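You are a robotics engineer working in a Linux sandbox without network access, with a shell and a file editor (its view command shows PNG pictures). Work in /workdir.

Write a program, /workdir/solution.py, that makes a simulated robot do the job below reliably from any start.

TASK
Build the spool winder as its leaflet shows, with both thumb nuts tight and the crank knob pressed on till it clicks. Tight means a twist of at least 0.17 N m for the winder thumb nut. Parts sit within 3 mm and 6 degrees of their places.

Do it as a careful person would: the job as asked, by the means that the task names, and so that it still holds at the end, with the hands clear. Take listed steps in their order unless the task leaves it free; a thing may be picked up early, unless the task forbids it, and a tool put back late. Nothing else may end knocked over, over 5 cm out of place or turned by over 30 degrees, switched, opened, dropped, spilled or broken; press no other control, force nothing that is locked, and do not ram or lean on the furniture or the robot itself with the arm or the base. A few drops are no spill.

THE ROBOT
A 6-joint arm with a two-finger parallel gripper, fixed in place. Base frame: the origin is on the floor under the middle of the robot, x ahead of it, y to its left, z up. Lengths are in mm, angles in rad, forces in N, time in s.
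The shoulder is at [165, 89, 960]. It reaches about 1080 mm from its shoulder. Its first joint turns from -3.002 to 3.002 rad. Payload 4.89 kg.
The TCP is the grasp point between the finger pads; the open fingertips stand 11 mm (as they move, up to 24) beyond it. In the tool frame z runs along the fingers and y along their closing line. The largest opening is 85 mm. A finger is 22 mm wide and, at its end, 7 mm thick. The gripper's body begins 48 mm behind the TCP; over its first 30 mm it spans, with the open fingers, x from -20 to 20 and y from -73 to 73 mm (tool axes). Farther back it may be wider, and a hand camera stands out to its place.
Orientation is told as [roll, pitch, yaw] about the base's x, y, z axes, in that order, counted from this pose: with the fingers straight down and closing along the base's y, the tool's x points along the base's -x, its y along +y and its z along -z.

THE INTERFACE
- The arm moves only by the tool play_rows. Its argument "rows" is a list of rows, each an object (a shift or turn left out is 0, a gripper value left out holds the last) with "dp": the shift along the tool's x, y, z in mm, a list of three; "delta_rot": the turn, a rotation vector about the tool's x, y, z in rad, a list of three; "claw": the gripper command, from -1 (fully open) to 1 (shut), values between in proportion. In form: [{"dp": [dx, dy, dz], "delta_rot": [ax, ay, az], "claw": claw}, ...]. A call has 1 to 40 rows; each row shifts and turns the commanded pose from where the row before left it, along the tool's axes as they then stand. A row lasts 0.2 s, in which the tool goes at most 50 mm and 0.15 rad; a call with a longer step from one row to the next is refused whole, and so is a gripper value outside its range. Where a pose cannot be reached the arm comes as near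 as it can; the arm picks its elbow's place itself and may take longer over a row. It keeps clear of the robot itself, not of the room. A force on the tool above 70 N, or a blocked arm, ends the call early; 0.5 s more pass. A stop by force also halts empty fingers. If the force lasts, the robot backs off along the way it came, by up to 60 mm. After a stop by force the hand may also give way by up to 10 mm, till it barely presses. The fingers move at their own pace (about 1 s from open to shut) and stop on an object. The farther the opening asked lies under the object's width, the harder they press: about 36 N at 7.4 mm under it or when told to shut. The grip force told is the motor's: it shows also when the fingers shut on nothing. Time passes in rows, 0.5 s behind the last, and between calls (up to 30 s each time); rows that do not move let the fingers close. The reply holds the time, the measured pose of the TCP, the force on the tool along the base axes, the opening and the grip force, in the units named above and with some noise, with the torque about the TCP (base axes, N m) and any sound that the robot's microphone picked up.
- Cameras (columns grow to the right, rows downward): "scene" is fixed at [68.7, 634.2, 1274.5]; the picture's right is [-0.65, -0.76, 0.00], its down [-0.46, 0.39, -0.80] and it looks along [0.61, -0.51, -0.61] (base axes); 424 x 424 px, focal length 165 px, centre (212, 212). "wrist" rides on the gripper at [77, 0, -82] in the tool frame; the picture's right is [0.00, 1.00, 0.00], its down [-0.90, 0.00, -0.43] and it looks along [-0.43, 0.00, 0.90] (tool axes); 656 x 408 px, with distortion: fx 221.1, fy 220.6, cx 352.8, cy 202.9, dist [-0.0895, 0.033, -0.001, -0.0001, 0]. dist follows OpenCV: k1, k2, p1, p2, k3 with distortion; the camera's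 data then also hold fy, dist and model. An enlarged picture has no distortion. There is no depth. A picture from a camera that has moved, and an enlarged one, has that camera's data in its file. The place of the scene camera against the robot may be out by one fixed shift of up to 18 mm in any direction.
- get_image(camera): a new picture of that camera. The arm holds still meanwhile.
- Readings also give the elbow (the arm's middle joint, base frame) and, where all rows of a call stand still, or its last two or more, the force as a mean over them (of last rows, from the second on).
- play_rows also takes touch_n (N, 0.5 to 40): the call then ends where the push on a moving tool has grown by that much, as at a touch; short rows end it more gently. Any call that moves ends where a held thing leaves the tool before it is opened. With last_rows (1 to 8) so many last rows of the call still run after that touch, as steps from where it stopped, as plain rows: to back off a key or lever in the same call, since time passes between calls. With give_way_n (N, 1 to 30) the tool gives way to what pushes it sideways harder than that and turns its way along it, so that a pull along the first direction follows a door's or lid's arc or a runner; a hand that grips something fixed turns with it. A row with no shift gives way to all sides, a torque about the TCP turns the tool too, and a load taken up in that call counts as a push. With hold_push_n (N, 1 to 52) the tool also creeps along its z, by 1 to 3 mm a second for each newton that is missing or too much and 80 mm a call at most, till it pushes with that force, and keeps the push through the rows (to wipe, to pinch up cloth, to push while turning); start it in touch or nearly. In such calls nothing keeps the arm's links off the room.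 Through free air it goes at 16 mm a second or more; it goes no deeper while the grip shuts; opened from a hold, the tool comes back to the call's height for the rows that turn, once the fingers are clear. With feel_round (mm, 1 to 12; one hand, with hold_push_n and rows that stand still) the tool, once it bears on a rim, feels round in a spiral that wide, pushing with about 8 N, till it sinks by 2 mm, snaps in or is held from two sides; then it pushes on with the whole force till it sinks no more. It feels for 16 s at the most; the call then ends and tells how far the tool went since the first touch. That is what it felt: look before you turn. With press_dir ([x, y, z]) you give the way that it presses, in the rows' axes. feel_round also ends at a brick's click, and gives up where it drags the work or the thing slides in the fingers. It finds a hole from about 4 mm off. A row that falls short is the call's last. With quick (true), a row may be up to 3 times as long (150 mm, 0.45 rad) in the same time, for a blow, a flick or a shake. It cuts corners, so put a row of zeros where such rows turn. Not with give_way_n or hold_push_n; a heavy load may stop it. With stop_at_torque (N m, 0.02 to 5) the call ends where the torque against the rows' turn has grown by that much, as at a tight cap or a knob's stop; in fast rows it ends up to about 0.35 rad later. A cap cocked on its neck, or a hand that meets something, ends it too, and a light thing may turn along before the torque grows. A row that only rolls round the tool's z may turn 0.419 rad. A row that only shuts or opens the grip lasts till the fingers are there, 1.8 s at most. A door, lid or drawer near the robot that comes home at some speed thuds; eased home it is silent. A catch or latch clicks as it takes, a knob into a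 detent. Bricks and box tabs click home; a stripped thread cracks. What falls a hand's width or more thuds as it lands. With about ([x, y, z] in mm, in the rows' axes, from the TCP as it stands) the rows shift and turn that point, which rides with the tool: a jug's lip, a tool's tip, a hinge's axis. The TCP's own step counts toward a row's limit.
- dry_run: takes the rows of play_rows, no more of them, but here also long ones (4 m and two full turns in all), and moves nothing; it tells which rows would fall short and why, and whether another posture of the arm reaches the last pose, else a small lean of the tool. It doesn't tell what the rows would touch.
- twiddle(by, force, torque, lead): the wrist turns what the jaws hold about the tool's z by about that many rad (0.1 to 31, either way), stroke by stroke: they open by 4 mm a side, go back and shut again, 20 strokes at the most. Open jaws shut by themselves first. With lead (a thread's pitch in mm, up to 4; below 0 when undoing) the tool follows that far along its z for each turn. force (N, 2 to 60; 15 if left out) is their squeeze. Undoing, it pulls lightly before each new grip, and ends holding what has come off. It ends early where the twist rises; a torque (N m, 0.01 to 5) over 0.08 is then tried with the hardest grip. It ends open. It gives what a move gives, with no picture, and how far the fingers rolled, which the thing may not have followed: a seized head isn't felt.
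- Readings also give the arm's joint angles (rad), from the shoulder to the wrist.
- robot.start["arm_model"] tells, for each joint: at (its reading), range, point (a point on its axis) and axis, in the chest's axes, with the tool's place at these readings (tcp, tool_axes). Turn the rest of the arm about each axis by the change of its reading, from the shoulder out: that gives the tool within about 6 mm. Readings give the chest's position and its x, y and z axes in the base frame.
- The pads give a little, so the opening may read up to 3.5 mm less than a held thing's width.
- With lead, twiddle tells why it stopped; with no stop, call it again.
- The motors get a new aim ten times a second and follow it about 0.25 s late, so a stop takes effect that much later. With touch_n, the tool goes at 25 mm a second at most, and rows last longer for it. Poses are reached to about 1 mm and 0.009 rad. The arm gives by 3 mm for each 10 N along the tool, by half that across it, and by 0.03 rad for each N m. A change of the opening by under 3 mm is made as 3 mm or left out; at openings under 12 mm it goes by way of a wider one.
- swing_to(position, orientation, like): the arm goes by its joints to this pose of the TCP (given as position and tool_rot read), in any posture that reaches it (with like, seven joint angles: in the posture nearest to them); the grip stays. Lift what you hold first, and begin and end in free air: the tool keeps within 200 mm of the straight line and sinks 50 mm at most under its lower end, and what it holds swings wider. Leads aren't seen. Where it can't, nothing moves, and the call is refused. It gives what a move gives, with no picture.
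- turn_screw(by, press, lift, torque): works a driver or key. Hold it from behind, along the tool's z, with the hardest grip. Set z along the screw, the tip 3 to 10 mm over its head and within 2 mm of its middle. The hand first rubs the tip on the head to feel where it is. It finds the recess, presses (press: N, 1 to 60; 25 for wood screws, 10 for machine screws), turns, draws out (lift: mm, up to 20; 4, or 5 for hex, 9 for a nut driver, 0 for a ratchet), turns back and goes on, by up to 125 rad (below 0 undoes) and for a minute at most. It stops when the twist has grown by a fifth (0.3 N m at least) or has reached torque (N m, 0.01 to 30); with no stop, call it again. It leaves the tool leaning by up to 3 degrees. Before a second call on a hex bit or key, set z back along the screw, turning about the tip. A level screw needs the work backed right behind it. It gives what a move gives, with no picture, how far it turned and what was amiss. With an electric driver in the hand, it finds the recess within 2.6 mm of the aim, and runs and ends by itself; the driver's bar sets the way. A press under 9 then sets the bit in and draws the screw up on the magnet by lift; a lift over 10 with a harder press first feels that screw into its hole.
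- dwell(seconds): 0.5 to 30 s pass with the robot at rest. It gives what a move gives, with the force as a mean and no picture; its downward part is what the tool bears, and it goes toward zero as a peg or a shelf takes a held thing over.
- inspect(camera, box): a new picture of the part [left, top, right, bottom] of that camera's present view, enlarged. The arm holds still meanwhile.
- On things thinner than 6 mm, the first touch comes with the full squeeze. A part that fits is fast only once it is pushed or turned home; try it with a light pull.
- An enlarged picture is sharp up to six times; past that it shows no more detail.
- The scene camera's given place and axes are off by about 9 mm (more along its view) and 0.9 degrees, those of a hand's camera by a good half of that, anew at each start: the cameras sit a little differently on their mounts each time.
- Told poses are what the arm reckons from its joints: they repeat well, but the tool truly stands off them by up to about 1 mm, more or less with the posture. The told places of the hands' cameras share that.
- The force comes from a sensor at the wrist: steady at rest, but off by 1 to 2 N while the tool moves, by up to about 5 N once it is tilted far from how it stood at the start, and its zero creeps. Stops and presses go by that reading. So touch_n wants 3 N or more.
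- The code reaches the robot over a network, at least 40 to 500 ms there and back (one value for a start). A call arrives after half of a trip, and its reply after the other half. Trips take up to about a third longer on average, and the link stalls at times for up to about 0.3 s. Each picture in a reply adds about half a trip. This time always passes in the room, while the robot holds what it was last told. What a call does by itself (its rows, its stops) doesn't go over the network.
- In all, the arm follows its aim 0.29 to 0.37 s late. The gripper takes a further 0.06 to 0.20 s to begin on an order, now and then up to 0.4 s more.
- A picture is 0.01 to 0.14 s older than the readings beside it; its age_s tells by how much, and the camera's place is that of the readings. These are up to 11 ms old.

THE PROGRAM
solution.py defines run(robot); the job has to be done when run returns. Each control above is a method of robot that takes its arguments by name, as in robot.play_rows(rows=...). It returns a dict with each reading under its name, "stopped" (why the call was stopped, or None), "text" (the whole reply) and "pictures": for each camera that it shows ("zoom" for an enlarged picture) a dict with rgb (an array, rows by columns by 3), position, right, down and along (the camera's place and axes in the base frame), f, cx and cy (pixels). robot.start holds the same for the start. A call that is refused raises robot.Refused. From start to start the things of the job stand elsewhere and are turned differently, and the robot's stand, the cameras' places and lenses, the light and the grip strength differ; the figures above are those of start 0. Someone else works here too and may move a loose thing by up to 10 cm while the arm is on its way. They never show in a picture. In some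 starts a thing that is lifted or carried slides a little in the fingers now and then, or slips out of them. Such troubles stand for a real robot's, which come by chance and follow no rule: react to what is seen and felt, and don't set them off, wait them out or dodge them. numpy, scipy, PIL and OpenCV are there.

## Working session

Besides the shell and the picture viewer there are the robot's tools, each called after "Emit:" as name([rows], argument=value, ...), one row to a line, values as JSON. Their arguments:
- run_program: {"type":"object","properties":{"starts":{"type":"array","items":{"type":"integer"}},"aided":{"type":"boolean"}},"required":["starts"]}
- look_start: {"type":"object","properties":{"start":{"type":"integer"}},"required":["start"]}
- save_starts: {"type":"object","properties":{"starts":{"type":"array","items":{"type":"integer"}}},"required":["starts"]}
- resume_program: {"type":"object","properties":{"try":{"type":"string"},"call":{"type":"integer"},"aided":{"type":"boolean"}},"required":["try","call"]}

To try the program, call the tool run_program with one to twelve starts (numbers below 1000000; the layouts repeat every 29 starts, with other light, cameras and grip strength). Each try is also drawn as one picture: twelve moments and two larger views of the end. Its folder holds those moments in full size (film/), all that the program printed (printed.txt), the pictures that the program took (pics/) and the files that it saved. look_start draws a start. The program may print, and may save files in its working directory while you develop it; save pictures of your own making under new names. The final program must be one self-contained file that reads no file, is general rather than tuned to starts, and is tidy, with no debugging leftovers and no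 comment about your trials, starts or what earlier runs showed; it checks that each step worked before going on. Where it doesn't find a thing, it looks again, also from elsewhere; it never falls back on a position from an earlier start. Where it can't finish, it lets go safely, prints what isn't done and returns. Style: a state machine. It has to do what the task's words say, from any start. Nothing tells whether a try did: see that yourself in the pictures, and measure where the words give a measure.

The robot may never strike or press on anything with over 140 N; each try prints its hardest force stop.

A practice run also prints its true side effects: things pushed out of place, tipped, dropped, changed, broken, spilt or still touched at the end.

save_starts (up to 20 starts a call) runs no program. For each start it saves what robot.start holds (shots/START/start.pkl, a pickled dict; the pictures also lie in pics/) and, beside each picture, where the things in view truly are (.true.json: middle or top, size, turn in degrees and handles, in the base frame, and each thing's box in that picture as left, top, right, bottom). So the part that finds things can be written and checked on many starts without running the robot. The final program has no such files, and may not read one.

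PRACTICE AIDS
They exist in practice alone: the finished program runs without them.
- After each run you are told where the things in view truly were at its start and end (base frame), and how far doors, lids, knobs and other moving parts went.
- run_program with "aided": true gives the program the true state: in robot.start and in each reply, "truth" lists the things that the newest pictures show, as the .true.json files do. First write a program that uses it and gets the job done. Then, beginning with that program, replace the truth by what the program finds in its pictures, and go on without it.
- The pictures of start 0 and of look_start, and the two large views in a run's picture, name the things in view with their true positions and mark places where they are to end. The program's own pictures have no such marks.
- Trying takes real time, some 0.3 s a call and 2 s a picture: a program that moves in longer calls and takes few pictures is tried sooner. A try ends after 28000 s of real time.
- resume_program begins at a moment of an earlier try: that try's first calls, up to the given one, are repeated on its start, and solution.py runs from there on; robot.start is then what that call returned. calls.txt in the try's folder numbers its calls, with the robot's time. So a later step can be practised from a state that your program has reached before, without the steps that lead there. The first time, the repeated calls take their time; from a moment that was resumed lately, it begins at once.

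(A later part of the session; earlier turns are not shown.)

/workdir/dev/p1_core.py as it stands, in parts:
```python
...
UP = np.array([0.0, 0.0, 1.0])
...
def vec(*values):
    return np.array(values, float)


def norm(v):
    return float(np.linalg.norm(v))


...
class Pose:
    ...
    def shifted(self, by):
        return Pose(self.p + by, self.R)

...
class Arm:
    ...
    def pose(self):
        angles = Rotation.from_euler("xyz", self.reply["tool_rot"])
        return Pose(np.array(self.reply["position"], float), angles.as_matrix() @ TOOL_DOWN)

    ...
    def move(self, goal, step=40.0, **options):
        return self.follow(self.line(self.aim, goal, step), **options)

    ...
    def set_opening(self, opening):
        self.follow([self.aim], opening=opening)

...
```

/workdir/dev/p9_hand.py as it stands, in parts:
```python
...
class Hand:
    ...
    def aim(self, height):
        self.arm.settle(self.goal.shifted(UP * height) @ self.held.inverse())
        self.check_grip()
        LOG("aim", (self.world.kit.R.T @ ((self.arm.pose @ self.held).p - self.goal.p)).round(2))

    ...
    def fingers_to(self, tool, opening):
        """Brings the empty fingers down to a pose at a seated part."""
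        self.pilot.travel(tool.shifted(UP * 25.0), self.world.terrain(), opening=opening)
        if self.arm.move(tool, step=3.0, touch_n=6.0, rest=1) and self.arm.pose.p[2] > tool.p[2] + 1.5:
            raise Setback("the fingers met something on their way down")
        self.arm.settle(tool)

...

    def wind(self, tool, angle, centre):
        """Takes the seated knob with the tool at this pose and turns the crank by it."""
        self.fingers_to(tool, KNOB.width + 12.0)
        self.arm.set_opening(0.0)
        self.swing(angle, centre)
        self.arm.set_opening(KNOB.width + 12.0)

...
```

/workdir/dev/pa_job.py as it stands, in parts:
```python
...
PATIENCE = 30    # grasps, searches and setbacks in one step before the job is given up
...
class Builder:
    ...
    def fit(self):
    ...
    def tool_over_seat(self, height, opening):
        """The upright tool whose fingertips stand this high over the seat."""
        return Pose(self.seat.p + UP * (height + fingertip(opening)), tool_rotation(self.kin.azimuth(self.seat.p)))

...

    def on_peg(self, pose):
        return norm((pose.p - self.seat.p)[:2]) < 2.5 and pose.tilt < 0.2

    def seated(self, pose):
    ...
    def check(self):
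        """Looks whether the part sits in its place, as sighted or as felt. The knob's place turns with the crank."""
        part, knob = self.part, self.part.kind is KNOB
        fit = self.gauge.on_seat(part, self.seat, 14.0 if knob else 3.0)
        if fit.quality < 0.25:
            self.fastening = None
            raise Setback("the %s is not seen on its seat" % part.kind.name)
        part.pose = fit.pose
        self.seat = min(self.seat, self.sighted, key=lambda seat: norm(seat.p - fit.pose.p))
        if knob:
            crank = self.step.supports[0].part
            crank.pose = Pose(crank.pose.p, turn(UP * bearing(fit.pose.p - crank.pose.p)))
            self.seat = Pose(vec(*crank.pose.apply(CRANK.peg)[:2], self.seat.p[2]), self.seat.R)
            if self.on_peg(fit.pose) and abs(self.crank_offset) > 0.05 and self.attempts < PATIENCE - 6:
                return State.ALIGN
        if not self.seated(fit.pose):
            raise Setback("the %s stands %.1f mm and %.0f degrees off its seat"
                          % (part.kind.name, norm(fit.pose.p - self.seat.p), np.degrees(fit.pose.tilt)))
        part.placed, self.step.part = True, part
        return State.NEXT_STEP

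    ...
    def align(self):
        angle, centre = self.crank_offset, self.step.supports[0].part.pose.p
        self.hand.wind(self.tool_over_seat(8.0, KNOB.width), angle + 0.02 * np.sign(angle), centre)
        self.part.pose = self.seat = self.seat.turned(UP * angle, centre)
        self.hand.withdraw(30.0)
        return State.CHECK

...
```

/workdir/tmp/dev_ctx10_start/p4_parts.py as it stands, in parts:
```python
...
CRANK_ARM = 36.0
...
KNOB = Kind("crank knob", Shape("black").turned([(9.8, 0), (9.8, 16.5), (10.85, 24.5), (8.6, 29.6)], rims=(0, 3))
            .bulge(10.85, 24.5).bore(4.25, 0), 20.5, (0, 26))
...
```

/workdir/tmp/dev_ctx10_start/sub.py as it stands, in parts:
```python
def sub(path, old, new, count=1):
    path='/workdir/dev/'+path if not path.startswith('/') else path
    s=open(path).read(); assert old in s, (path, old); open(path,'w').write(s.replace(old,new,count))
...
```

```bash
cd /workdir && cat dev/p1_core.py
```

```text
"""Builds the spool winder as its leaflet shows.

Lengths are in mm and angles in rad. A pose is a position and a rotation matrix in the base
frame. The kit frame has its origin on the base plate's top, midway between the two studs,
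with x along the row of axles, y away from the robot and z up.
"""
from copy import copy
from dataclasses import dataclass
from enum import Enum, auto
from functools import lru_cache
from itertools import chain, islice, product

import cv2
import numpy as np
from scipy import ndimage
from scipy.optimize import least_squares
from scipy.spatial.transform import Rotation

# ----------------------------------------------------------------------------- geometry

UP = np.array([0.0, 0.0, 1.0])
TOOL_DOWN = np.diag([-1.0, 1.0, -1.0])


def vec(*values):
    return np.array(values, float)


def norm(v):
    return float(np.linalg.norm(v))


def unit(v):
    return v / max(norm(v), 1e-12)


def wrap(angle, period=2 * np.pi):
    return (angle + period / 2) % period - period / 2


def turn(rotvec):
    return cv2.Rodrigues(np.array(rotvec, float))[0]


def rotvec_of(matrix):
    return Rotation.from_matrix(matrix).as_rotvec()


def heading(angle):
    return vec(np.cos(angle), np.sin(angle), 0.0)


def bearing(v):
    return float(np.arctan2(v[1], v[0]))


def angle_between(a, b):
    return float(np.arctan2(norm(np.cross(a, b)), np.dot(a, b)))


def swing_between(a, b):
    """The shortest rotation vector that takes direction a to direction b."""
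    normal = np.cross(a, b)
    if norm(normal) < 1e-9:
        normal = np.cross(a, vec(0.6, 0.8, 0.0))
    return unit(normal) * angle_between(a, b)


def frame_along(axis):
    """A rotation whose z is the given direction."""
    return turn(swing_between(UP, axis))


def tool_rotation(yaw, lean=0.0):
    """Fingers down, the camera looking towards yaw; lean swings the tips that way."""
    return turn(UP * yaw) @ turn([0.0, -lean, 0.0]) @ TOOL_DOWN


@dataclass
class Pose:
    p: np.ndarray
    R: np.ndarray

    def __matmul__(self, other):
        return Pose(self.p + self.R @ other.p, self.R @ other.R)

    def inverse(self):
        return Pose(-self.R.T @ self.p, self.R.T)

    def apply(self, points):
        return np.asarray(points, float) @ self.R.T + self.p

    def shifted(self, by):
        return Pose(self.p + by, self.R)

    def turned(self, rotvec, about):
        R = turn(rotvec)
        return Pose(about + R @ (self.p - about), R @ self.R)

    def spun(self, angle):
        return Pose(self.p, self.R @ turn(UP * angle))

    @property
    def axis(self):
        return self.R[:, 2]

    @property
    def tilt(self):
        return angle_between(self.axis, UP)


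class Setback(Exception):
    """A step did not work; the message says what was seen or felt."""


# ----------------------------------------------------------------------------- the arm

MAX_OPENING = 85.0
MAST = vec(-80.0, -200.0)    # the upright pole on the robot's own stand
CAMERA_IN_TOOL = Pose(vec(77.0, 0.0, -82.0),
                      np.array([[0.0, -0.9028, -0.43], [1.0, 0.0, 0.0], [0.0, -0.43, 0.9028]]))


def fingertip(opening):
    """How far the fingertips stand beyond the TCP at this opening."""
    return float(np.sqrt(57.5 ** 2 - (opening / 2 - 5.7) ** 2) - 33.0)


class Kinematics:
    """Reach and wrist limits of the arm, from the model that the robot gives."""

    def __init__(self, start):
        model = start["arm_model"]
        point, side = np.array(model["point"]), np.array(model["axis"][1])

        def in_plane(v):
            return norm(v - side * (v @ side))

        self.origin = np.array(start["chest position"]) + point[0]
        self.upper = in_plane(point[3] - point[1])
        self.fore = in_plane(point[4] - point[3])
        self.fore_offset = (point[4] - point[0]) @ side
        self.offset = (point[5] - point[0]) @ side
        self.link = abs((point[6] - point[5]) @ np.array(model["axis"][5]))
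        self.hand = abs((np.array(model["tcp"]) - point[5]) @ np.array(model["axis"][6]))
        self.roll_limit = model["range"][6][1]
        self.declined = []

    def azimuth(self, point):
        return bearing(point - self.origin)

    def wrist(self, pose):
        return pose.p - self.hand * pose.axis - self.origin

    def mast_gap(self, elbow, end, side):
        """How far the elbow and the forearm, which runs from there to the end, stay from the mast."""
        mast, fore = MAST - self.origin[:2], (end - elbow)[:2]
        nearest = elbow[:2] + fore * np.clip((mast - elbow[:2]) @ fore / max(fore @ fore, 1.0), 0.0, 1.0)
        joint = min(norm(mast - (elbow + side * aside)[:2]) for aside in (0.0, self.offset))
        return min(joint - 135.0, norm(mast - nearest) - 82.0)

    def solve(self, pose):
        """The spare reach, the wrist's roll and balls that enclose the wrist and forearm."""
        wrist = self.wrist(pose)
        radius = max(norm(wrist[:2]), self.offset + 1.0)
        out = heading(bearing(wrist) - np.arcsin(self.offset / radius))
        side = np.cross(UP, out)
        link = unit(np.cross(pose.axis, side))
        front = -pose.R[:, 0]
        roll = np.arctan2(np.cross(link, front) @ pose.axis, front @ link)
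        knuckle = wrist - self.link * link
        end = knuckle - side * (self.offset - self.fore_offset)
        span = np.hypot(end @ out, end[2])
        cosine = (self.upper ** 2 + span ** 2 - self.fore ** 2) / (2 * self.upper * span)
        rise = np.arctan2(end[2], end @ out) + np.arccos(np.clip(cosine, -1.0, 1.0))
        elbow = self.upper * (out * np.cos(rise) + UP * np.sin(rise)) + side * self.fore_offset
        spare = min(self.upper + self.fore - 12.0 - span, span - 170.0, self.mast_gap(elbow, end, side))
        if (abs(pose.axis @ side) > 0.85 or end @ out < 120.0
                or any(norm(wrist - place) < 35.0 for place in self.declined)):
            spare = min(spare, -50.0)
        balls = [wrist, wrist + 30 * link, knuckle, knuckle - 30 * link, (knuckle + end) / 2,
                 end - side * 30] + [end + (elbow - end) * k for k in (0.0, 0.15, 0.3, 0.45, 0.6)]
        return spare, float(roll), np.array(balls) + self.origin

    def allows(self, pose, roll_margin=0.15):
        spare, roll, _ = self.solve(pose)
        return spare > 0 and abs(roll) < self.roll_limit - roll_margin

    def eased(self, pose):
        """The pose, moved outward as far as it takes for the arm to pass the robot's own stand."""
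        moved = (pose.shifted(heading(self.azimuth(pose.p)) * length) for length in range(0, 200, 10))
        return next((other for other in moved if self.solve(other)[0] > 0), pose)


class Arm:
    """Moves the tool in the base frame and keeps track of the commanded pose."""

    def __init__(self, robot):
        self.robot = robot
        self.kin = Kinematics(robot.start)
        self.reply = robot.start
        self.aim = self.pose
        self.clicks = 0

    @property
    def pose(self):
        angles = Rotation.from_euler("xyz", self.reply["tool_rot"])
        return Pose(np.array(self.reply["position"], float), angles.as_matrix() @ TOOL_DOWN)

    @property
    def opening(self):
        return float(self.reply["opening"])

    @property
    def twist(self):
        """The torque on the tool about the vertical, in N m."""
        return float(self.reply["ft_torque"][2])

    def note(self, reply):
        self.reply = reply
        sounds = [line for line in reply["text"].splitlines() if line.startswith("heard")]
        self.clicks += any("snap" in sound or "click" in sound for sound in sounds)

    def line(self, start, goal, step, turn_step=0.12):
        """Poses along a straight line, without the start."""
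        rotvec = rotvec_of(goal.R @ start.R.T)
        count = int(max(1, np.ceil(norm(goal.p - start.p) / step), np.ceil(norm(rotvec) / turn_step)))
        return [Pose(start.p + (goal.p - start.p) * k / count, turn(rotvec * k / count) @ start.R)
                for k in range(1, count + 1)]

    def arc(self, start, goal, step=40.0):
        """Poses round the first joint, turning the wrist the way that its limits allow."""
        def coordinates(pose):
            swing = swing_between(-UP, pose.axis)
            azimuth = self.kin.azimuth(pose.p)
            roll = self.kin.solve(pose)[1]
            yaw = bearing(-(turn(-swing) @ pose.R)[:, 0])
            yaw = azimuth - roll + wrap(yaw - azimuth + roll)
            swing = turn(-UP * azimuth) @ swing
            return vec(azimuth, norm((pose.p - self.kin.origin)[:2]), pose.p[2], yaw, *swing[:2])

        def pose_at(c):
            swing = turn(UP * c[0]) @ vec(c[4], c[5], 0.0)
            place = self.kin.origin * vec(1, 1, 0) + heading(c[0]) * c[1] + UP * c[2]
            return Pose(place, turn(swing) @ tool_rotation(c[3]))

        first, last = coordinates(start), coordinates(goal)
        count = 1
        while True:
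            poses = [pose_at(first + (last - first) * k / count) for k in range(count + 1)]
            longest = max(max(norm(b.p - a.p) / step, norm(rotvec_of(b.R @ a.R.T)) / 0.13)
                          for a, b in zip(poses, poses[1:]))
            if longest <= 1.0:
                return poses[1:-1] + [goal]
            count = max(count + 1, int(count * longest))

    def follow(self, poses, opening=None, rest=0, **options):
        """Plays the poses as rows. Returns why the arm stopped early, or None."""
        poses = list(poses)
        poses += [poses[-1] if poses else self.aim] * rest
        for first in range(0, len(poses), 40):
            chunk = [self.aim] + poses[first:first + 40]
            rows = [{"dp": (a.R.T @ (b.p - a.p)).tolist(), "delta_rot": rotvec_of(a.R.T @ b.R).tolist()}
                    for a, b in zip(chunk, chunk[1:])]
            if opening is not None:
                rows[0]["claw"] = float(np.clip(1 - 2 * opening / MAX_OPENING, -1, 1))
            self.note(self.robot.play_rows(rows=rows, **options))
            self.aim = chunk[-1]
            if self.reply["stopped"]:
                self.aim = self.pose
                return self.reply["stopped"]
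        return None

    def move(self, goal, step=40.0, **options):
        return self.follow(self.line(self.aim, goal, step), **options)

    def settle(self, goal):
        """Goes to a nearby pose in free air, taking up what the measured pose lacks."""
        def within(shift, angle):
            self.aim = self.pose
            return np.abs(goal.p - self.aim.p).max() < shift and norm(rotvec_of(goal.R @ self.aim.R.T)) < angle

        for _ in range(3):
            if within(0.6, 0.007):
                return
            stopped = self.follow(self.line(self.aim, goal, 8.0, 0.06), rest=1)
            if stopped:
                raise Setback("the arm stopped while it took aim: " + stopped)
        if not within(4.0, 0.06):
            self.kin.declined.append(self.kin.wrist(goal))
            raise Setback("the arm fell short of a pose")

    def set_opening(self, opening):
        self.follow([self.aim], opening=opening)

    def twiddle(self, **options):
        """Screws down what stands between the jaws and rolls the open hand back. Returns whether it came to a stop."""
        start = self.aim
        self.note(self.robot.twiddle(**options))
        stopped, self.aim = bool(self.reply["stopped"]), self.pose
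        self.follow(self.arc(self.aim, Pose(self.aim.p, start.R)), rest=1)
        return stopped


# ----------------------------------------------------------------------------- pictures

class Picture:
    """An undistorted picture with its camera's pose (x right, y down, z along the view)."""

    def __init__(self, data, mount_error, gains, opening):
        self.smooth = cv2.GaussianBlur(np.asarray(data["rgb"], np.float32) * np.asarray(gains, np.float32), (0, 0), 0.9)
        self.f, self.centre = float(data["f"]), vec(data["cx"], data["cy"])
        axes = np.column_stack([data["right"], data["down"], data["along"]])
        self.told = Pose(np.array(data["position"], float), Rotation.from_matrix(axes).as_matrix())
        self.camera = self.told @ mount_error
        self.size = np.array(self.smooth.shape[1::-1])
        self.tool = self.told @ CAMERA_IN_TOOL.inverse()
        self.blockers = [(finger_shape(opening), self.tool)]

    def project(self, points):
        q = (np.asarray(points, float) - self.camera.p) @ self.camera.R
        return self.centre + self.f * q[..., :2] / np.maximum(q[..., 2:], 1.0) - 0.5

    def rays(self, pixels):
        xy = (np.asarray(pixels, float) + 0.5 - self.centre) / self.f
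        return np.concatenate([xy, np.ones_like(xy[..., :1])], -1) @ self.camera.R.T

    def on_level(self, pixels, z):
        rays = self.rays(pixels)
        return self.camera.p + rays * (z - self.camera.p[2]) / np.minimum(rays[..., 2:], -1e-6)

    def scale_at(self, point):
        """Pixels per mm at this point."""
        return self.f / max((point - self.camera.p) @ self.camera.axis, 1.0)

    def contains(self, pixels, margin=2):
        return np.all((pixels > margin) & (pixels < self.size - 1 - margin), axis=-1)

    def around(self, point, radius):
        """The part of the picture that shows the ball of this radius."""
        middle, half = self.project(point), 1.15 * radius * self.scale_at(point)
        low = np.clip(middle - half, 0, self.size - 8).astype(int)
        high = np.clip(middle + half, low + 8, self.size).astype(int)
        part = copy(self)
        part.smooth, part.centre, part.size = self.smooth[low[1]:high[1], low[0]:high[0]], self.centre - low, high - low
        return part

    def covered(self, solids, margin=0.0):
        """The mask of the pixels that these convex solids, given by their corners, cover."""
        mask = np.zeros(self.size[::-1], np.uint8)
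        for corners in solids:
            if ((corners - self.camera.p) @ self.camera.axis).min() > 10.0:
                outline = cv2.convexHull(np.rint(self.project(corners)).astype(np.int32))
                cv2.fillConvexPoly(mask, outline, 1)
                cv2.polylines(mask, [outline], True, 1, 1 + int(2 * margin * self.scale_at(corners.mean(0))))
        return mask > 0


class Eye:
    """The wrist camera."""

    def __init__(self, robot, arm):
        self.robot, self.arm = robot, arm
        self.lens = robot.start["pictures"]["wrist"]
        self.size = np.array(self.lens["rgb"].shape[1::-1])
        self.mount_error = Pose(np.zeros(3), np.eye(3))
        self.gains = np.ones(3)

    def raw_pixels(self, points, tool):
        camera = tool @ CAMERA_IN_TOOL @ self.mount_error
        q = (np.asarray(points, float) - camera.p) @ camera.R
        xy = np.clip(q[:, :2] / np.maximum(q[:, 2:], 1.0), -1.8, 1.8)
        r2 = (xy ** 2).sum(1, keepdims=True)
        k1, k2 = self.lens["dist"][:2]
        return vec(self.lens["cx"], self.lens["cy"]) + self.lens["f"] * xy * (1 + k1 * r2 + k2 * r2 ** 2)

    def take(self, box):
        reply = self.robot.inspect(camera="wrist", box=[float(b) for b in box])
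        return Picture(reply["pictures"]["zoom"], self.mount_error, self.gains, self.arm.opening)

    def frame(self, points):
        """An enlarged picture that holds these points."""
        pixels = np.clip(self.raw_pixels(points, self.arm.pose), 0, self.size)
        middle = (pixels.min(0) + pixels.max(0)) / 2
        half = np.maximum((pixels.max(0) - pixels.min(0)) / 2, self.size / 12)
        middle = np.clip(middle, half, self.size - half)
        return self.take(np.r_[middle - half, middle + half])

    def close_up(self, point, radius):
        """An enlarged picture of the ball of this radius."""
        across = frame_along(unit(point - self.arm.pose.apply(CAMERA_IN_TOOL.p)))
        ring = [across @ heading(a) for a in np.arange(12) * np.pi / 6]
        return self.frame(point + radius * np.array(ring))

    @staticmethod
    def viewpoint(point, yaw, slant, distance, lean):
        """The tool pose whose camera sees the point from this slant off the vertical."""
        R = tool_rotation(yaw, lean)
        sight = heading(yaw) * np.sin(slant) - UP * np.cos(slant)
        return Pose(point - sight * distance - R @ CAMERA_IN_TOOL.p, R)
```

```bash
cd /workdir && cat dev/p7_gauge.py && cat dev/mk.sh dev/sub.py && cat dev/devlib.py | cut -c1-220 | head -80
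```

```text
# ----------------------------------------------------------------------------- measuring the parts

def best_of(fits):
    return max(fits, key=lambda fit: fit.quality)


def polish(kind, pose, pictures, blockers, spreads=(3.0, 3.0, 3.0, 0.15, 0.15, 0.15)):
    """Fits a part's whole pose, with the turn of its square where it has one."""
    reaches = (3.5,) * int(kind.radius > 25.0) + (2.0, 1.2, 0.7, 0.5)
    fit = refine(kind.shape, pose, pictures, spreads, pivot=kind.centre, reaches=reaches, blockers=blockers)
    if 0.0 < kind.spin < np.pi:
        fit = best_of(judge(kind.shape, fit.pose.spun(a), pictures, blockers) for a in np.arange(0.0, kind.spin, 0.08))
        fit = refine(kind.shape, fit.pose, pictures, spreads, pivot=kind.centre, reaches=reaches[-3:],
                     blockers=blockers)
    return fit


def flipped(kind, pose):
    return pose @ Pose(UP * kind.height, turn([np.pi, 0.0, 0.0]))


def tidied(kind, pose, world):
    """The same pose, stood upright or laid flat if it nearly is; a round part gets a level y axis."""
    if kind.reversible and pose.axis[2] < 0:
        pose = flipped(kind, pose)
    centre, level = pose.apply(kind.centre), unit(np.cross(UP, pose.axis) + 1e-9 * world.kit.R[:, 1])
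    if pose.tilt < min(0.045, 1.0 / kind.radius):
        R = turn(swing_between(pose.axis, UP)) @ pose.R if kind.spin else world.kit.R
    elif kind.spin:
        R = pose.R
    else:
        R = np.column_stack([np.cross(level, pose.axis), level, pose.axis])
        flat = world.rested(kind, turn(level * (np.pi / 2 - pose.tilt)) @ R, centre)
        if kind.reversible and pose.axis[2] < 0.08 and norm(flat.apply(kind.centre) - centre) < 1.2:
            return flat
    return Pose(centre - R @ kind.centre, R)


class Gauge:
    """Measures loose, held and placed parts in close pictures."""

    def __init__(self, pilot):
        self.pilot, self.world, self.eye, self.arm = pilot, pilot.world, pilot.eye, pilot.arm

    def candidates(self, kind, part, pictures, thorough):
        """Fits of a part of this kind about where the part was last seen."""
        point, blockers = part.centre, self.world.blockers(part.centre, part)
        turns = [part.pose.R, flipped(kind, part.pose).R][:1 if kind.reversible else 2]
        if kind.spin > np.pi:
            turns += [R @ turn(UP * np.pi) for R in turns]
        if thorough and kind.spin > np.pi:
            turns += attitudes(kind, (0.0, 0.3, np.pi / 2, 2.8), 6)
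        elif thorough:
            turns += attitudes(kind, np.arange(13) * np.pi / 12, 20)
        rise, across = 21.0 if part.fallen else 9.0 if thorough else 4.0, span(part.leeway, 0.7 + 0.2 * part.fallen)
        maps = edge_maps(pictures, kind.shape.colour, point, kind.radius + part.leeway + 3.0)
        ranked = search(kind.shape, [Pose(point - R @ kind.centre, R) for R in turns],
                        grid(across, across, span(rise, 1.0 + part.fallen / 2)), maps)
        starts = []
        for _, pose in ranked:
            if len(starts) < 6 and all(norm(rotvec_of(pose.R @ other.R.T)) > 0.4 if kind.spin > np.pi
                                       else angle_between(pose.axis, other.axis) > 0.4 for other in starts):
                starts.append(pose)
        if thorough and kind.lies:
            lying = [self.world.rested(kind, R, point) for R in attitudes(kind, (np.pi / 2,), 64)]
            starts += [pose for _, pose in search(kind.shape, lying, grid(across, across, [0]), maps)[:2]]
        if thorough and not kind.stands:
            swings, shifts = grid(span(0.13, 0.06), span(0.13, 0.06), [0]), grid(*[span(6.0, 0.6)] * 3)
            swung = [[pose.turned(pose.R @ swing, pose.apply(kind.centre)) for swing in swings] for pose in starts]
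            starts = [search(kind.shape, poses, shifts, maps)[0][1] for poses in swung]
        return [polish(kind, pose, pictures, blockers) for pose in starts]

    def identify(self, part, pictures, kinds, thorough):
        """The best kind and fit for the part, and its lead over any reading that differs from it.

        A fit counts less where it is half hidden, floats, is sunk in the kit or shows another part.
        """
        terrain = self.world.terrain(part)
        twins = [other for other in self.world.parts if other.kind in kinds and other is not part]
        found = [(kind, fit) for kind in kinds for fit in self.candidates(kind, part, pictures, thorough)]
        for kind, fit in found:
            points = fit.pose.apply(kind.points)
            fit.quality *= np.sqrt(min(fit.share / 0.75, 1.0))
            if terrain.gaps(points, terrain.TIGHT).min() > 4.0:
                fit.quality *= 0.75
            local, upright = terrain.back.apply(points), fit.pose.tilt < 0.65 or kind.reversible and fit.pose.tilt > 2.5
            if (not upright and (FIXTURES.reaches(local, -1.6) or local[:, 2].min() < TABLE - 3.0)
                    or any(norm(other.centre - fit.pose.apply(kind.centre)) < 0.4 * kind.width for other in twins)):
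                fit.quality *= 0.5
        kind, fit = max(found, key=lambda item: item[1].quality)
        period = np.pi if kind.reversible else 2 * np.pi
        rivals = [other.quality for other_kind, other in found if other_kind is not kind
                  or abs(wrap(angle_between(other.pose.axis, fit.pose.axis), period)) > 0.25]
        return kind, fit, fit.quality - max(rivals, default=0.0)

    def locate(self, part):
        """Measures a loose part, and tells it from its lookalike. Returns whether it is there."""
        terrain, pictures = self.world.terrain(), []
        radius = min(part.kind.radius + 1.25 * part.leeway, 170.0)
        least = {None: 0.35, "white": 0.42}.get(part.kind.shape.colour, 0.27)
        for count in (2, 1, 1):
            pictures += self.pilot.study(part.centre, radius, count, terrain, pictures)
            for thorough in (True,) if part.fallen else (False, True):
                kind, fit, lead = self.identify(part, pictures, lookalikes(part.kind), thorough)
                LOG("locate", kind.name, len(pictures), thorough, "q %.2f lead %.2f tilt %.0f" % (fit.quality, lead, np.degrees(fit.pose.tilt)))
                enough, margin = (least + 0.15, 0.15) if thorough else (max(least + 0.08, 0.44), 0.12)
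                sure = fit.quality > enough and lead > margin * fit.quality
                if sure:
                    break
            if sure:
                break
            if fit.quality < (least if len(pictures) == 4 else 0.7 * least):
                return False
            if part.fallen and fit.quality > least:
                part.kind, part.pose = kind, fit.pose
        part.kind, part.pose = kind, tidied(kind, fit.pose, self.world)
        part.measured, part.fallen = True, False
        return True

    def last_look(self, part):
        """Whether the part still lies where it was measured; takes up a small difference."""
        kind = part.kind
        picture = self.eye.close_up(part.centre, kind.radius + 4.0)
        fit = refine(kind.shape, part.pose, [picture], (0.7, 0.7, 0.2, 0, 0, 0),
                     blockers=self.world.blockers(part.centre, part))
        LOG("last look q %.2f share %.2f" % (fit.quality, fit.share), (fit.pose.p - part.pose.p).round(2))
        if fit.share < 0.25:
            return True
        if fit.quality < 0.16 or norm(fit.pose.p - part.pose.p) > 2.0:
            return False
        part.pose = fit.pose
        return True

    def in_hand(self, kind, held, grip):
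        """The held part's pose in the tool frame, as far as a picture shows that it has changed.

        The part may have slid out along the fingers, sunk, or swung between the pads.
        """
        tool = self.arm.pose
        pose, pivot = tool @ held, held.inverse().apply(grip)
        picture = self.eye.close_up(pose.apply(kind.centre), min(kind.radius + 8.0, 80.0))
        spreads = (1.0, 0.4, 1.0, 0.01, 0.025, 0.06 if kind.spin else 0.0)

        def fits(shifts, swings):
            for shift in shifts:
                for swing in swings:
                    guess = pose.turned(tool.R[:, 1] * swing, tool.apply(grip)).shifted(shift)
                    fit = refine(kind.shape, guess, [picture], spreads, axes=tool.R, pivot=pivot)
                    astray = (fit.pose.apply(pivot) - guess.apply(pivot)) @ unit(np.cross(tool.R[:, 1], UP))
                    fit.quality -= 0.004 * norm(shift) + 0.06 * bool(swing) + min(0.04 * astray ** 2, 0.08)
                    yield fit

        ways = [-UP, tool.axis] if tool.axis[2] > -0.95 else [-UP]
        slides = [np.zeros(3)] + [way * length for way in ways for length in (2.5, 5.0, 7.5, 10.0, 13.0)]
        fit = best_of(fits(slides, [0.0]))
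        if fit.quality < 0.35:
            fit = best_of([fit, *fits(slides, (-0.45, -0.3, -0.18, -0.08, 0.08, 0.18, 0.3, 0.45))])
        new = tool.inverse() @ fit.pose
        LOG("in hand q %.2f share %.2f" % (fit.quality, fit.share), (new.apply(pivot) - grip).round(2), np.degrees(rotvec_of(new.R @ held.R.T)).round(1))
        return new if fit.quality > 0.22 else held

    def sight(self, shape, pose, top, part=None):
        """The pose of a peg or hole; top is the point of its shape on the axis, at a known height."""
        middle, terrain, pictures = pose.apply(top), self.world.terrain(), []
        blockers = self.world.blockers(middle, part)
        spins = np.arange(0.0, part.kind.spin, 0.07) if part and part.kind.spin else [0.0]
        radius, shifts = 26.0 + (0.6 * part.kind.peg_offset if part else 0.0), grid(span(8, 0.5), span(8, 0.5), [0])
        for count in (2, 1, 1):
            pictures += self.pilot.study(middle - UP * 6.0, radius, count, terrain, pictures, slant=0.45)
            maps = edge_maps(pictures, shape.colour, middle, radius + 4.0)
            ranked = search(shape, [pose.spun(spin) for spin in spins], shifts, maps, blockers)
            fit = best_of(refine(shape, guess, pictures, (2, 2, 0.3, 0.015, 0.015, 0.1), pivot=top, blockers=blockers)
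                          for guess in [pose] + [guess for _, guess in ranked[:3]])
            LOG("sight q %.2f" % fit.quality, (fit.pose.apply(top) - middle).round(2), "spin %.0f" % np.degrees(rotvec_of(fit.pose.R @ pose.R.T)[2]))
            if fit.quality > 0.35:
                return fit.pose
        raise Setback("the peg or hole for the part is not seen where it should be")

    def on_seat(self, part, seat, reach):
        """The fit of a part that was put on this seat, within reach of it and wherever along its peg it stands."""
        kind, terrain, pictures = part.kind, self.world.terrain(), []
        point, blockers = seat.apply(kind.centre), self.world.blockers(seat.p, part)
        radius, shifts = kind.radius + reach + 7.0, grid(span(reach, 0.6), span(reach, 0.6), np.arange(-3, 20, 0.6))
        for count in (2, 1):
            pictures += self.pilot.study(point + UP * 4.0, radius, count, terrain, pictures, slant=0.7)
            maps = edge_maps(pictures, kind.shape.colour, point, radius + 10.0)
            _, start = search(kind.shape, [seat], shifts, maps, blockers)[0]
            fit = best_of(polish(kind, pose, pictures, blockers, (2, 2, 3, 0.05, 0.05, 0.1)) for pose in (seat, start))
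            LOG("on seat q %.2f" % fit.quality, (self.world.kit.R.T @ (fit.pose.p - seat.p)).round(2), "tilt %.1f" % np.degrees(fit.pose.tilt))
            if fit.quality > 0.35:
                break
        return fit
#!/bin/bash
# usage: mk.sh [patch.py]   (dev build)
cd /workdir; cat dev/p[0-9a-z]_*.py dev/devlib.py $1 > solution.py; python3 -m py_compile solution.py && echo built
def sub(path, old, new, count=1):
    path='/workdir/dev/'+path if not path.startswith('/') else path
    s=open(path).read(); assert old in s, (path, old); open(path,'w').write(s.replace(old,new,count))
def between(path, a, b, new):
    path='/workdir/dev/'+path
    s=open(path).read(); i=s.index(a); j=s.index(b,i) if b else len(s); open(path,'w').write(s[:i]+new+s[j:])


import zlib, base64, pickle, time, traceback, builtins
VERBOSE = True
_log = open('log.txt', 'w')
def LOG(*a):
    builtins.print(*a, file=_log, flush=True)
_KNOWN = ('clock','position','tool_rot','force','ft_torque','opening','finger_force','joint angles','elbow',"joints allow a turn about the tool's z of",'chest position','chest axes','mean force')
def SHOW(arm, tag):
    l = arm.reply
    ex = [x for x in l['text'].split('\n') if x.split(':')[0] not in _KNOWN and not x.startswith('truth')]
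    LOG('  ', tag, 'F', np.round(l.get('mean force', l['force']), 1), 'T', l['ft_torque'], 'op', l['opening'], 't', l['clock'], ' | '.join(ex)[:400])
def LOGPLAN(b):
    g = b.grasp
    LOG("plan", b.part.kind.name, *(("cost %.2f" % g.cost, "slant %.0f" % np.degrees(np.pi - g.held.tilt), "lean %.0f %.0f" % tuple(np.degrees(np.pi - s.tool.tilt) for s in (g.pick, g.place)), "ends" * int(g.hold.by_ends
def TAG(state, b):
    rec = b.robot; k = b.steps.index(b.step) if b.step else -1
    rec.tag = '%d:%s' % (k, state.name)
    if state.name in ('SIGHT', 'RECOVER', 'SURVEY', 'LEAVE', 'SEARCH'):
        LOG('==', rec.tag, b.step.kind.name if b.step else '', 'call', rec.n, 'clock', b.arm.reply['clock'], 'real %.0f' % (time.time() - rec.t0))
    if state.name == 'SIGHT':
        w = b.world; P = lambda q: (q.p, q.R)
        rec.snaps.append(dict(step=k, call=rec.n, kit=P(w.kit), m=P(b.eye.mount_error), gains=b.eye.gains,
            parts=[(p.kind.name, P(p.pose), p.placed, p.measured) for p in w.parts], steps=[s.part and w.parts.index(s.part) for s in b.steps],
            cloths=zlib.compress((w.cloths - TABLE).astype(np.uint8).tobytes()),
            start={'arm_model': rec.start['arm_model'], 'chest position': rec.start['chest position'],
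                   'pictures': {'wrist': {k: v for k, v in rec.start['pictures']['wrist'].items() if k != 'rgb'}}}))
    rec.states.append((rec.tag, rec.n, [(p.kind.name, p.pose.p, p.pose.R, p.placed) for p in b.world.parts]))
class Rec:
    """dev wrapper: records zoom pictures and truth"""
    def __init__(s, robot):
        s.r = robot; s.start = robot.start; s.Refused = robot.Refused; s.shots = []; s.tag = ''; s.truth = {}; s.note(robot.start); s.op = 85; s.n = 0
        s.t0 = time.time(); s.states = []; s.snaps = []; s.calls = []; s.peak = (0, '')
    def note(s, r):
        for t in r.get('truth') or []:
            s.truth[(t['name'], tuple(t['centre']))] = t
    def __getattr__(s, n):
        f = getattr(s.r, n)
        def g(**kw):
            r = f(**kw); s.note(r); s.n += 1
            if 'opening' in r: s.op = r['opening']
            if n == 'inspect':
                d = dict(r['pictures']['zoom']); d['rgb'] = cv2.imencode('.jpg', d['rgb'], [1, 95])[1]
                s.shots.append(dict(tag=s.tag, pic=d, op=s.op, truth=r.get('truth'), call=s.n))
            else:
                s.calls.append((s.n, s.tag, n, {k: v for k, v in kw.items() if k != 'rows'}, len(kw.get('rows', ())), r['text'][:1500]))
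                ex = [x for x in r['text'].split('\n') if x.split(':')[0] not in _KNOWN and not x.startswith('truth')]
                if ex and not kw.get('touch_n') and n == 'play_rows' and not kw.get('hold_push_n'): LOG('   !! call', s.n, s.tag, ' | '.join(ex)[:300])
            return r
        return g
    def save(s, **kw):
        pickle.dump(dict(shots=s.shots, truth=list(s.truth.values()), states=s.states, snaps=s.snaps, calls=s.calls, **kw), open('shots.pkl', 'wb'))
def run(robot):
    rec = Rec(robot)
    S = pickle.loads(base64.b64decode(SNAP)) if 'SNAP' in globals() else None
    if S:
        rec.start = {**robot.start, **S['start']}; rec.start['pictures']['wrist']['rgb'] = np.zeros((408, 656, 3)); rec.n = S['call']
    b = Builder(rec)
    if S:
        w = b.world; w.kit = Pose(*S['kit']); b.eye.mount_error = Pose(*S['m']); b.eye.gains = S['gains']; K = {k.name: k for k in STOCK}
        w.parts = [Part(K[n], Pose(*q), pl, me) for n, q, pl, me in S['parts']]
        for s, i in zip(b.steps, S['steps']): s.part = None if i is None else w.parts[i]
        w.cloths = np.frombuffer(zlib.decompress(S['cloths']), np.uint8).reshape(Terrain.SIZE).astype(np.float32) + np.float32(TABLE)
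        b.level_known = True; b.find_kit = lambda: (b.survey() if "RESURVEY" in globals() else None, State.NEXT_STEP)[1]
    if 'STOP_AT' in globals():
        nxt = b.next_step
        b.next_step = lambda: State.LEAVE if b.steps[STOP_AT].part else nxt()
    def both(*a): builtins.print(*a); LOG(*a)
    globals()['print'] = both
    try:
        PATCH(b) if 'PATCH' in globals() else None
        b.run()
    except Exception:
        print(traceback.format_exc()[-700:])
    kit = b.world.kit
    print('calls', rec.n, 'pics', len(rec.shots), 'clock', b.arm.reply['clock'], 'real %.0f' % (time.time() - rec.t0))
    rec.save(kit=kit and (kit.p, kit.R), m=(b.eye.mount_error.p, b.eye.mount_error.R), gains=b.eye.gains)
```

```bash
cd /workdir && cat dev/p4_parts.py && ls runs | tail -30
```

```text
# ----------------------------------------------------------------------------- the parts

@dataclass(eq=False)
class Kind:
    """A kind of part. The pads take it by the cylinder of this width between the two heights."""
    name: str
    shape: Shape
    width: float
    zone: tuple
    spin: float = 0.0            # the period of its looks about its axis; 0 when it is round
    reversible: bool = False     # either end may point up
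    teeth: tuple = ()            # (tip radius, bottom, top) of each ring of teeth
    peg_offset: float = 0.0      # how far along x the peg on its top stands from its axis

    def __post_init__(self):
        self.bulk = Shape()
        self.bulk.solids, self.bulk.corners = list(self.shape.solids), list(self.shape.corners)
        for radius, bottom, top in self.teeth:
            self.bulk.turned([(radius, bottom), (radius, top)], rims=())
        corners = self.bulk.vertices
        self.height = corners[:, 2].max()
        self.centre = (corners.min(0) + corners.max(0)) / 2
        self.radius = np.linalg.norm(corners - self.centre, axis=1).max()
        self.points = np.vstack([corners, self.shape.samples[::2, :3]])
        self.stands = self.height < 3.0 * self.width or self.radius > 100.0 or bool(self.teeth)
        self.lies = self.radius < 25.0 or not self.stands
        self.peg = vec(self.peg_offset, 0.0, self.height)


def gear_shape(colour, root, shaft):
    return Shape(colour).turned([(root, 0), (root, 10.5), (10, 10.5), (10, shaft)], rims=(1, 2, 3))


def with_square(shape, z):
    side = (-6.25, 6.25)
    return shape.block(side, side, (z, z + 12.9)).block(side, side, (z + 12.9, z + 15.4), taper=1.3)


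def bridge_shape():
    shape = Shape("teal", spacing=2.5).block((-149.9, 149.9), (-18.9, 18.9), (0, 9.8))
    for place, radius in zip(STUDS + AXLE_HOLES, (3.45, 3.45, 10.6, 4.5, 4.5, 10.6)):
        shape.bore(radius, 0, 9.8, at=place[:2])
    return shape


def crank_shape():
    shape = Shape("orange").turned([(13, 0), (13, 12)]).block((10, CRANK_ARM), (-8, 8), (0, 11.3))
    shape.turned([(8, 0), (8, 11.3)], at=(CRANK_ARM, 0), rims=())
    shape.turned([(4, 11.3), (4, 27), (3, 28)], at=(CRANK_ARM, 0), kind=METAL)
    for k, z in product(range(4), (0, 12)):
        side, along = 6.5 * heading(k * np.pi / 2), 6.5 * heading((k + 1) * np.pi / 2)
        shape.line(side - along + UP * z, side + along + UP * z, side, HOLE)
    return shape


CRANK_ARM = 36.0
AXLE = Kind("axle", Shape().turned([(2.8, 0), (4, 1.2), (4, 52.6), (2.7, 53.8)]), 8, (2, 52), reversible=True)
SPACER = Kind("spacer", Shape("white").turned([(9, 0), (9, 11.7)]).bore(4.6, 0, 11.7), 18, (0, 11.7), reversible=True)
CRANK_GEAR = Kind("crank gear", with_square(gear_shape("orange", 35.3, 44.3), 44.3), 20, (10.5, 44),
                  spin=np.pi / 2, teeth=((42, 0, 10.5),))
DOUBLE_GEAR = Kind("double gear", Shape("blue").turned(
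    [(14.2, 0), (14.2, 12), (32.2, 12), (32.2, 22.5), (9.9, 22.5), (9.9, 32.3)], rims=(3, 4, 5)).bore(4.25, 0, 32.3),
    20, (22.5, 32.3), teeth=((21, 0, 12), (39, 12, 22.5)))
IDLER_GEAR = Kind("idler gear", gear_shape("yellow", 17.3, 20.4).bore(4.25, 0, 20.4), 20, (10.5, 20.4),
                  teeth=((24, 0, 10.5),))
SPINDLE_GEAR = Kind("spindle gear", with_square(gear_shape("green", 17.3, 32.1), 32.1), 20, (10.5, 32),
                    spin=np.pi / 2, teeth=((24, 0, 10.5),))
PILLAR = Kind("pillar", Shape("black").turned([(8.9, 0), (8.9, 33.7)]).bore(3.3, 0, 33.7), 18, (0, 33.7),
              reversible=True)
BRIDGE = Kind("bridge", bridge_shape(), 38, (0, 9.8), spin=2 * np.pi, reversible=True)
NUT = Kind("thumb nut", Shape("red").turned([(7, 0), (7, 4)], rims=(0,), kind=METAL)
           .turned([(11.85, 4), (11.85, 14)]).bore(3.6, 0, 14), 24, (4, 14))
CRANK = Kind("crank", crank_shape(), 26, (0, 12), spin=2 * np.pi, peg_offset=CRANK_ARM)
HUB = Kind("spool hub", Shape("white").turned(
    [(13.1, 0), (13.1, 20.5), (35.9, 20.5), (35.9, 24.5), (26, 24.5), (26, 50), (21.9, 61.6)], rims=(0, 2, 3, 4, 6)),
    52, (24.5, 50))
POST = Kind("guide post", Shape("purple").turned([(5, 0), (5, 11), (7.85, 11), (7.85, 97.3)], rims=(0, 2, 3))
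            .turned([(3, 97.3), (3, 114.7), (2.2, 115.6)], rims=(0, 2), kind=METAL), 16, (11, 97))
KNOB = Kind("crank knob", Shape("black").turned([(9.8, 0), (9.8, 16.5), (10.85, 24.5), (8.6, 29.6)], rims=(0, 3))
            .bulge(10.85, 24.5).bore(4.25, 0), 20.5, (0, 26))
ROLLER = Kind("guide roller", Shape("pink").turned(
    [(12.9, 0), (12.9, 4.5), (9, 6), (9, 10), (12.9, 11.5), (12.9, 16)], rims=(0, 1, 4, 5)).bore(3.4, 0, 16),
    26, (0, 16), reversible=True)
STOCK = {AXLE: 4, SPACER: 2, CRANK_GEAR: 1, DOUBLE_GEAR: 1, IDLER_GEAR: 1, SPINDLE_GEAR: 1, PILLAR: 2, BRIDGE: 1,
         NUT: 2, CRANK: 1, HUB: 1, POST: 1, KNOB: 1, ROLLER: 1}


def lookalikes(kind):
    return (PILLAR, KNOB) if kind in (PILLAR, KNOB) else (kind,)


def rest_on(kind, R, place):
    """The part turned by R, its centre over the place and its lowest point at the place's height."""
    pose = Pose(place - R @ kind.centre, R)
    return pose.shifted(UP * (place[2] - pose.apply(kind.points)[:, 2].min()))


@dataclass(eq=False)
class Part:
    kind: Kind
    pose: Pose
    placed: bool = False
    measured: bool = False
    fallen: bool = False

    @property
    def centre(self):
        return self.pose.apply(self.kind.centre)

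    @property
    def leeway(self):
        """How far from its last known place the part may be."""
        return np.clip(8.0 + 0.5 * self.kind.radius, 18.0, 32.0) if self.fallen else 8.0

    def overlaps(self, other):
        return any(a.kind.bulk.reaches(a.pose.inverse().apply([b.centre]), 4.0)
                   for a, b in ((self, other), (other, self)))
039_start28
039_start36
040_start28
041_start48
041_start49
041_start50
041_start51
041_start52
041_start53
041_start54
041_start55
041_start56
041_start57
042_start58
042_start59
042_start60
042_start61
042_start62
042_start63
042_start64
042_start65
042_start66
042_start67
043_start61
044_start61
046_start65
047_start36
048_start36
049_start65
050_start65
```

```bash
cd /workdir && for r in 039_start25 039_start28 039_start36 049_start65 050_start65; do echo $r; awk '/== 18:SIGHT/,/== 19:SIGHT/' runs/$r/log.txt | grep -E "on seat|swing|press|Setback|winder crank" | cut -c1-260; done; grep -E "on seat|swing|press|Setback|winder crank" runs/050_start65/log.txt | cut -c1-300 | head -12; tail -n 15 /tmp/snap.py | cut -c1-200
```

```text
039_start25
on seat q 0.54 [-1.92  0.62  0.52] tilt 2.8
   swing -0.12 F [0.  0.2 0.1] T [-0.16, -0.05, 0.0] op 20.7 t 2089.5 
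on seat q 0.48 [0.67 0.2  0.13] tilt 2.8
039_start28
on seat q 0.43 [-0.85 -0.33  0.13] tilt 3.1
   swing -0.11 F [ 0.4 -1.9  2.1] T [0.34, 0.06, 0.04] op 20.8 t 1681.0 
on seat q 0.41 [-0.22  0.42  0.22] tilt 3.3
039_start36
on seat q 0.42 [-2.61 -1.04  0.5 ] tilt 2.9
   swing -0.09 F [1.8 0.7 0.1] T [0.01, -0.28, 0.03] op 20.4 t 1657.7 
on seat q 0.47 [0.39 1.62 0.45] tilt 2.9
049_start65
050_start65
[('winder crank', [328.0, 598.0, 824.0], 46.0, 6, [807.0, 841.0]), ('crank knob', [342.0, 614.0, 836.0], 130.0, 6, [819.0, 852.0])]
on seat q 0.30 [2.69 1.22 0.22] tilt 5.3
on seat q 0.29 [2.76 1.28 0.25] tilt 5.6
Setback in CHECK: the crank knob stands 2.9 mm and 6 degrees off its seat
[('winder crank', [328.0, 598.0, 824.0], 46.0, 6, [807.0, 841.0]), ('crank knob', [342.0, 614.0, 836.0], 130.0, 6, [819.0, 852.0])]
on seat q 0.26 [2.02 2.15 0.22] tilt 5.3
on seat q 0.27 [1.9  2.04 0.26] tilt 5.4
Setback in CHECK: the crank knob stands 2.8 mm and 5 degrees off its seat
[('winder crank', [328.0, 598.0, 824.0], 46.0, 6, [807.0, 841.0]), ('crank knob', [342.0, 614.0, 836.0], 130.0, 6, [819.0, 852.0])]
on seat q 0.26 [2.02 1.86 0.29] tilt 5.1
on seat q 0.28 [2.01 1.78 0.28] tilt 5.6
Setback in CHECK: the crank knob stands 2.7 mm and 6 degrees off its seat
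def PATCH(b):
    def first():
        b.next_step()
        crank = b.steps[15].part; crank.pose = Pose(crank.pose.p, turn(UP * 0.8))
        b.part = next(p for p in b.world.parts if p.kind is KNOB)
        b.seat = b.sighted = b.part.pose = Pose(vec(*crank.pose.apply(CRANK.peg)[:2], b.world.kit.p[2] + 56.0), np.eye(3))
        b.arm.clicks = 1
        return b.fasten()
    b.find_kit = first
    check = b.check
    def checked():
        r = b.robot.get_image(camera='wrist'); print([(t['name'], t['centre'], t['yaw'], t['tilt'], t['foot_top_z']) for t in r['truth'] if t['name'] in ('winder crank', 'crank knob')])
        return check()
    b.check = checked
PATIENCE = 10awk: fatal: cannot open file `runs/049_start65/log.txt' for reading: No such file or directory
```

```bash
cd /workdir && cat > /tmp/e.py <<'EOF'
import sys; sys.path.insert(0,'/workdir/dev')
from sub import *
sub('p9_hand.py','''    def wind(self, tool, angle, centre):
        """Takes the seated knob with the tool at this pose and turns the crank by it."""
        self.fingers_to(tool, KNOB.width + 12.0)
        self.arm.set_opening(0.0)
''','''    def wind(self, tool, lift, angle, centre):
        """Takes the seated knob with the tool at this pose, lifts the crank's end and turns the crank by it."""
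        self.fingers_to(tool, KNOB.width + 12.0)
        self.arm.set_opening(0.0)
        self.arm.move(self.arm.aim.shifted(UP * lift), touch_n=10.0)
''')
sub('pa_job.py','''        self.hand.wind(self.tool_over_seat(8.0, KNOB.width), angle + 0.02 * np.sign(angle), centre)
''','''        droop = CRANK_ARM * np.clip(self.part.pose.tilt, 0.0, 0.12)
        tool = self.tool_over_seat(8.0, KNOB.width).shifted((self.part.pose.p - self.seat.p) * vec(1, 1, 0))
        self.hand.wind(tool, droop, angle + 0.02 * np.sign(angle), centre)
''')
sub('pa_job.py','''            if self.on_peg(fit.pose) and abs(self.crank_offset) > 0.05 and self.attempts < PATIENCE - 6:
''','''            if self.on_peg(fit.pose, 5.0) and abs(self.crank_offset) > 0.05 and self.attempts < PATIENCE - 6:
''')
sub('pa_job.py','''    def on_peg(self, pose):
        return norm((pose.p - self.seat.p)[:2]) < 2.5 and pose.tilt < 0.2
''','''    def on_peg(self, pose, leeway=2.5):
        return norm((pose.p - self.seat.p)[:2]) < leeway and pose.tilt < 0.2
''')
EOF
python3 /tmp/e.py && dev/mk.sh /tmp/snap.py
```

```text
built
```

Emit:
resume_program(try="042_start65", call=850, aided=true)

```text
start 65: the program ran to its end; ended at 2123 s after 158 calls; force stops 0; side effects: none; picture: runs/051_start65/film.png
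truly, at the start (base frame, mm): steel axle middle [725.0, 691.0, 776.0], turned 0.0 degrees; gear spacer middle [518.0, 503.0, 755.0], turned -9.0 degrees; bridge pillar middle [506.0, 409.0, 766.0], turned 35.0 degrees; bridge pillar middle [695.0, 656.0, 766.0], turned 49.0 degrees; crank gear middle [130.0, 621.0, 779.0], turned -90.0 degrees; double gear middle [4.0, 537.0, 765.0], turned 73.0 degrees; idler gear middle [155.0, 455.0, 759.0], turned 126.0 degrees; spindle gear middle [77.0, 434.0, 773.0], turned 101.0 degrees; gear bridge middle [392.0, 461.0, 764.0], turned 0.0 degrees; winder crank middle [538.0, 751.0, 754.0], turned -21.0 degrees; spool hub middle [649.0, 389.0, 780.0], turned -176.0 degrees; guide post middle [767.0, 691.0, 810.0], turned 0.0 degrees; guide roller middle [689.0, 603.0, 757.0], turned 6.0 degrees; winder thumb nut middle [591.0, 520.0, 756.0], turned -160.0 degrees; winder thumb nut middle [790.0, 402.0, 756.0], turned -92.0 degrees; crank knob middle [650.0, 787.0, 750.0], turned -165.0 degrees
truly, at the end (base frame, mm): crank gear middle [317.0, 586.0, 795.0], turned -89.0 degrees; double gear middle [374.0, 586.0, 781.0], turned 36.0 degrees; idler gear middle [432.0, 586.0, 787.0], turned 96.0 degrees; spindle gear middle [474.0, 585.0, 801.0], turned 27.0 degrees; gear bridge middle [393.0, 585.0, 804.0], turned 0.0 degrees; winder crank middle [333.0, 586.0, 825.0], turned 2.0 degrees; spool hub middle [474.0, 585.0, 841.0], turned -66.0 degrees; guide post middle [387.0, 644.0, 812.0], turned 15.0 degrees; guide roller middle [690.0, 603.0, 757.0], turned 6.0 degrees; winder thumb nut middle [257.0, 586.0, 816.0], turned -166.0 degrees; winder thumb nut middle [529.0, 585.0, 816.0], turned -89.0 degrees; crank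 knob middle [354.0, 586.0, 837.0], turned 86.0 degrees; winder base middle [394.0, 599.0, 786.0], turned 0.0 degrees; winder kit board middle [395.0, 556.0, 751.0], turned 0.0 degrees
[('winder crank', [328.0, 598.0, 824.0], 46.0, 6, [807.0, 841.0]), ('crank knob', [342.0, 614.0, 836.0], 130.0, 6, [819.0, 852.0])]
[('winder crank', [333.0, 586.0, 825.0], 2.0, 6, [808.0, 842.0]), ('crank knob', [354.0, 586.0, 837.0], 86.0, 6, [820.0, 853.0])]
Setback in CHECK: the crank knob stands 3.2 mm and 5 degrees off its seat
[('winder crank', [333.0, 586.0, 825.0], 2.0, 6, [808.0, 842.0]), ('crank knob', [354.0, 586.0, 837.0], 86.0, 6, [820.0, 853.0])]
Setback in CHECK: the crank knob is not seen on its seat
Looking for a missing crank knob.
Looking for a missing crank knob.
Looking for a missing pillar.
Looking for a missing crank knob.
Not done: crank knob, guide roller
calls 1008 pics 63 clock 2122.9 real 213
```

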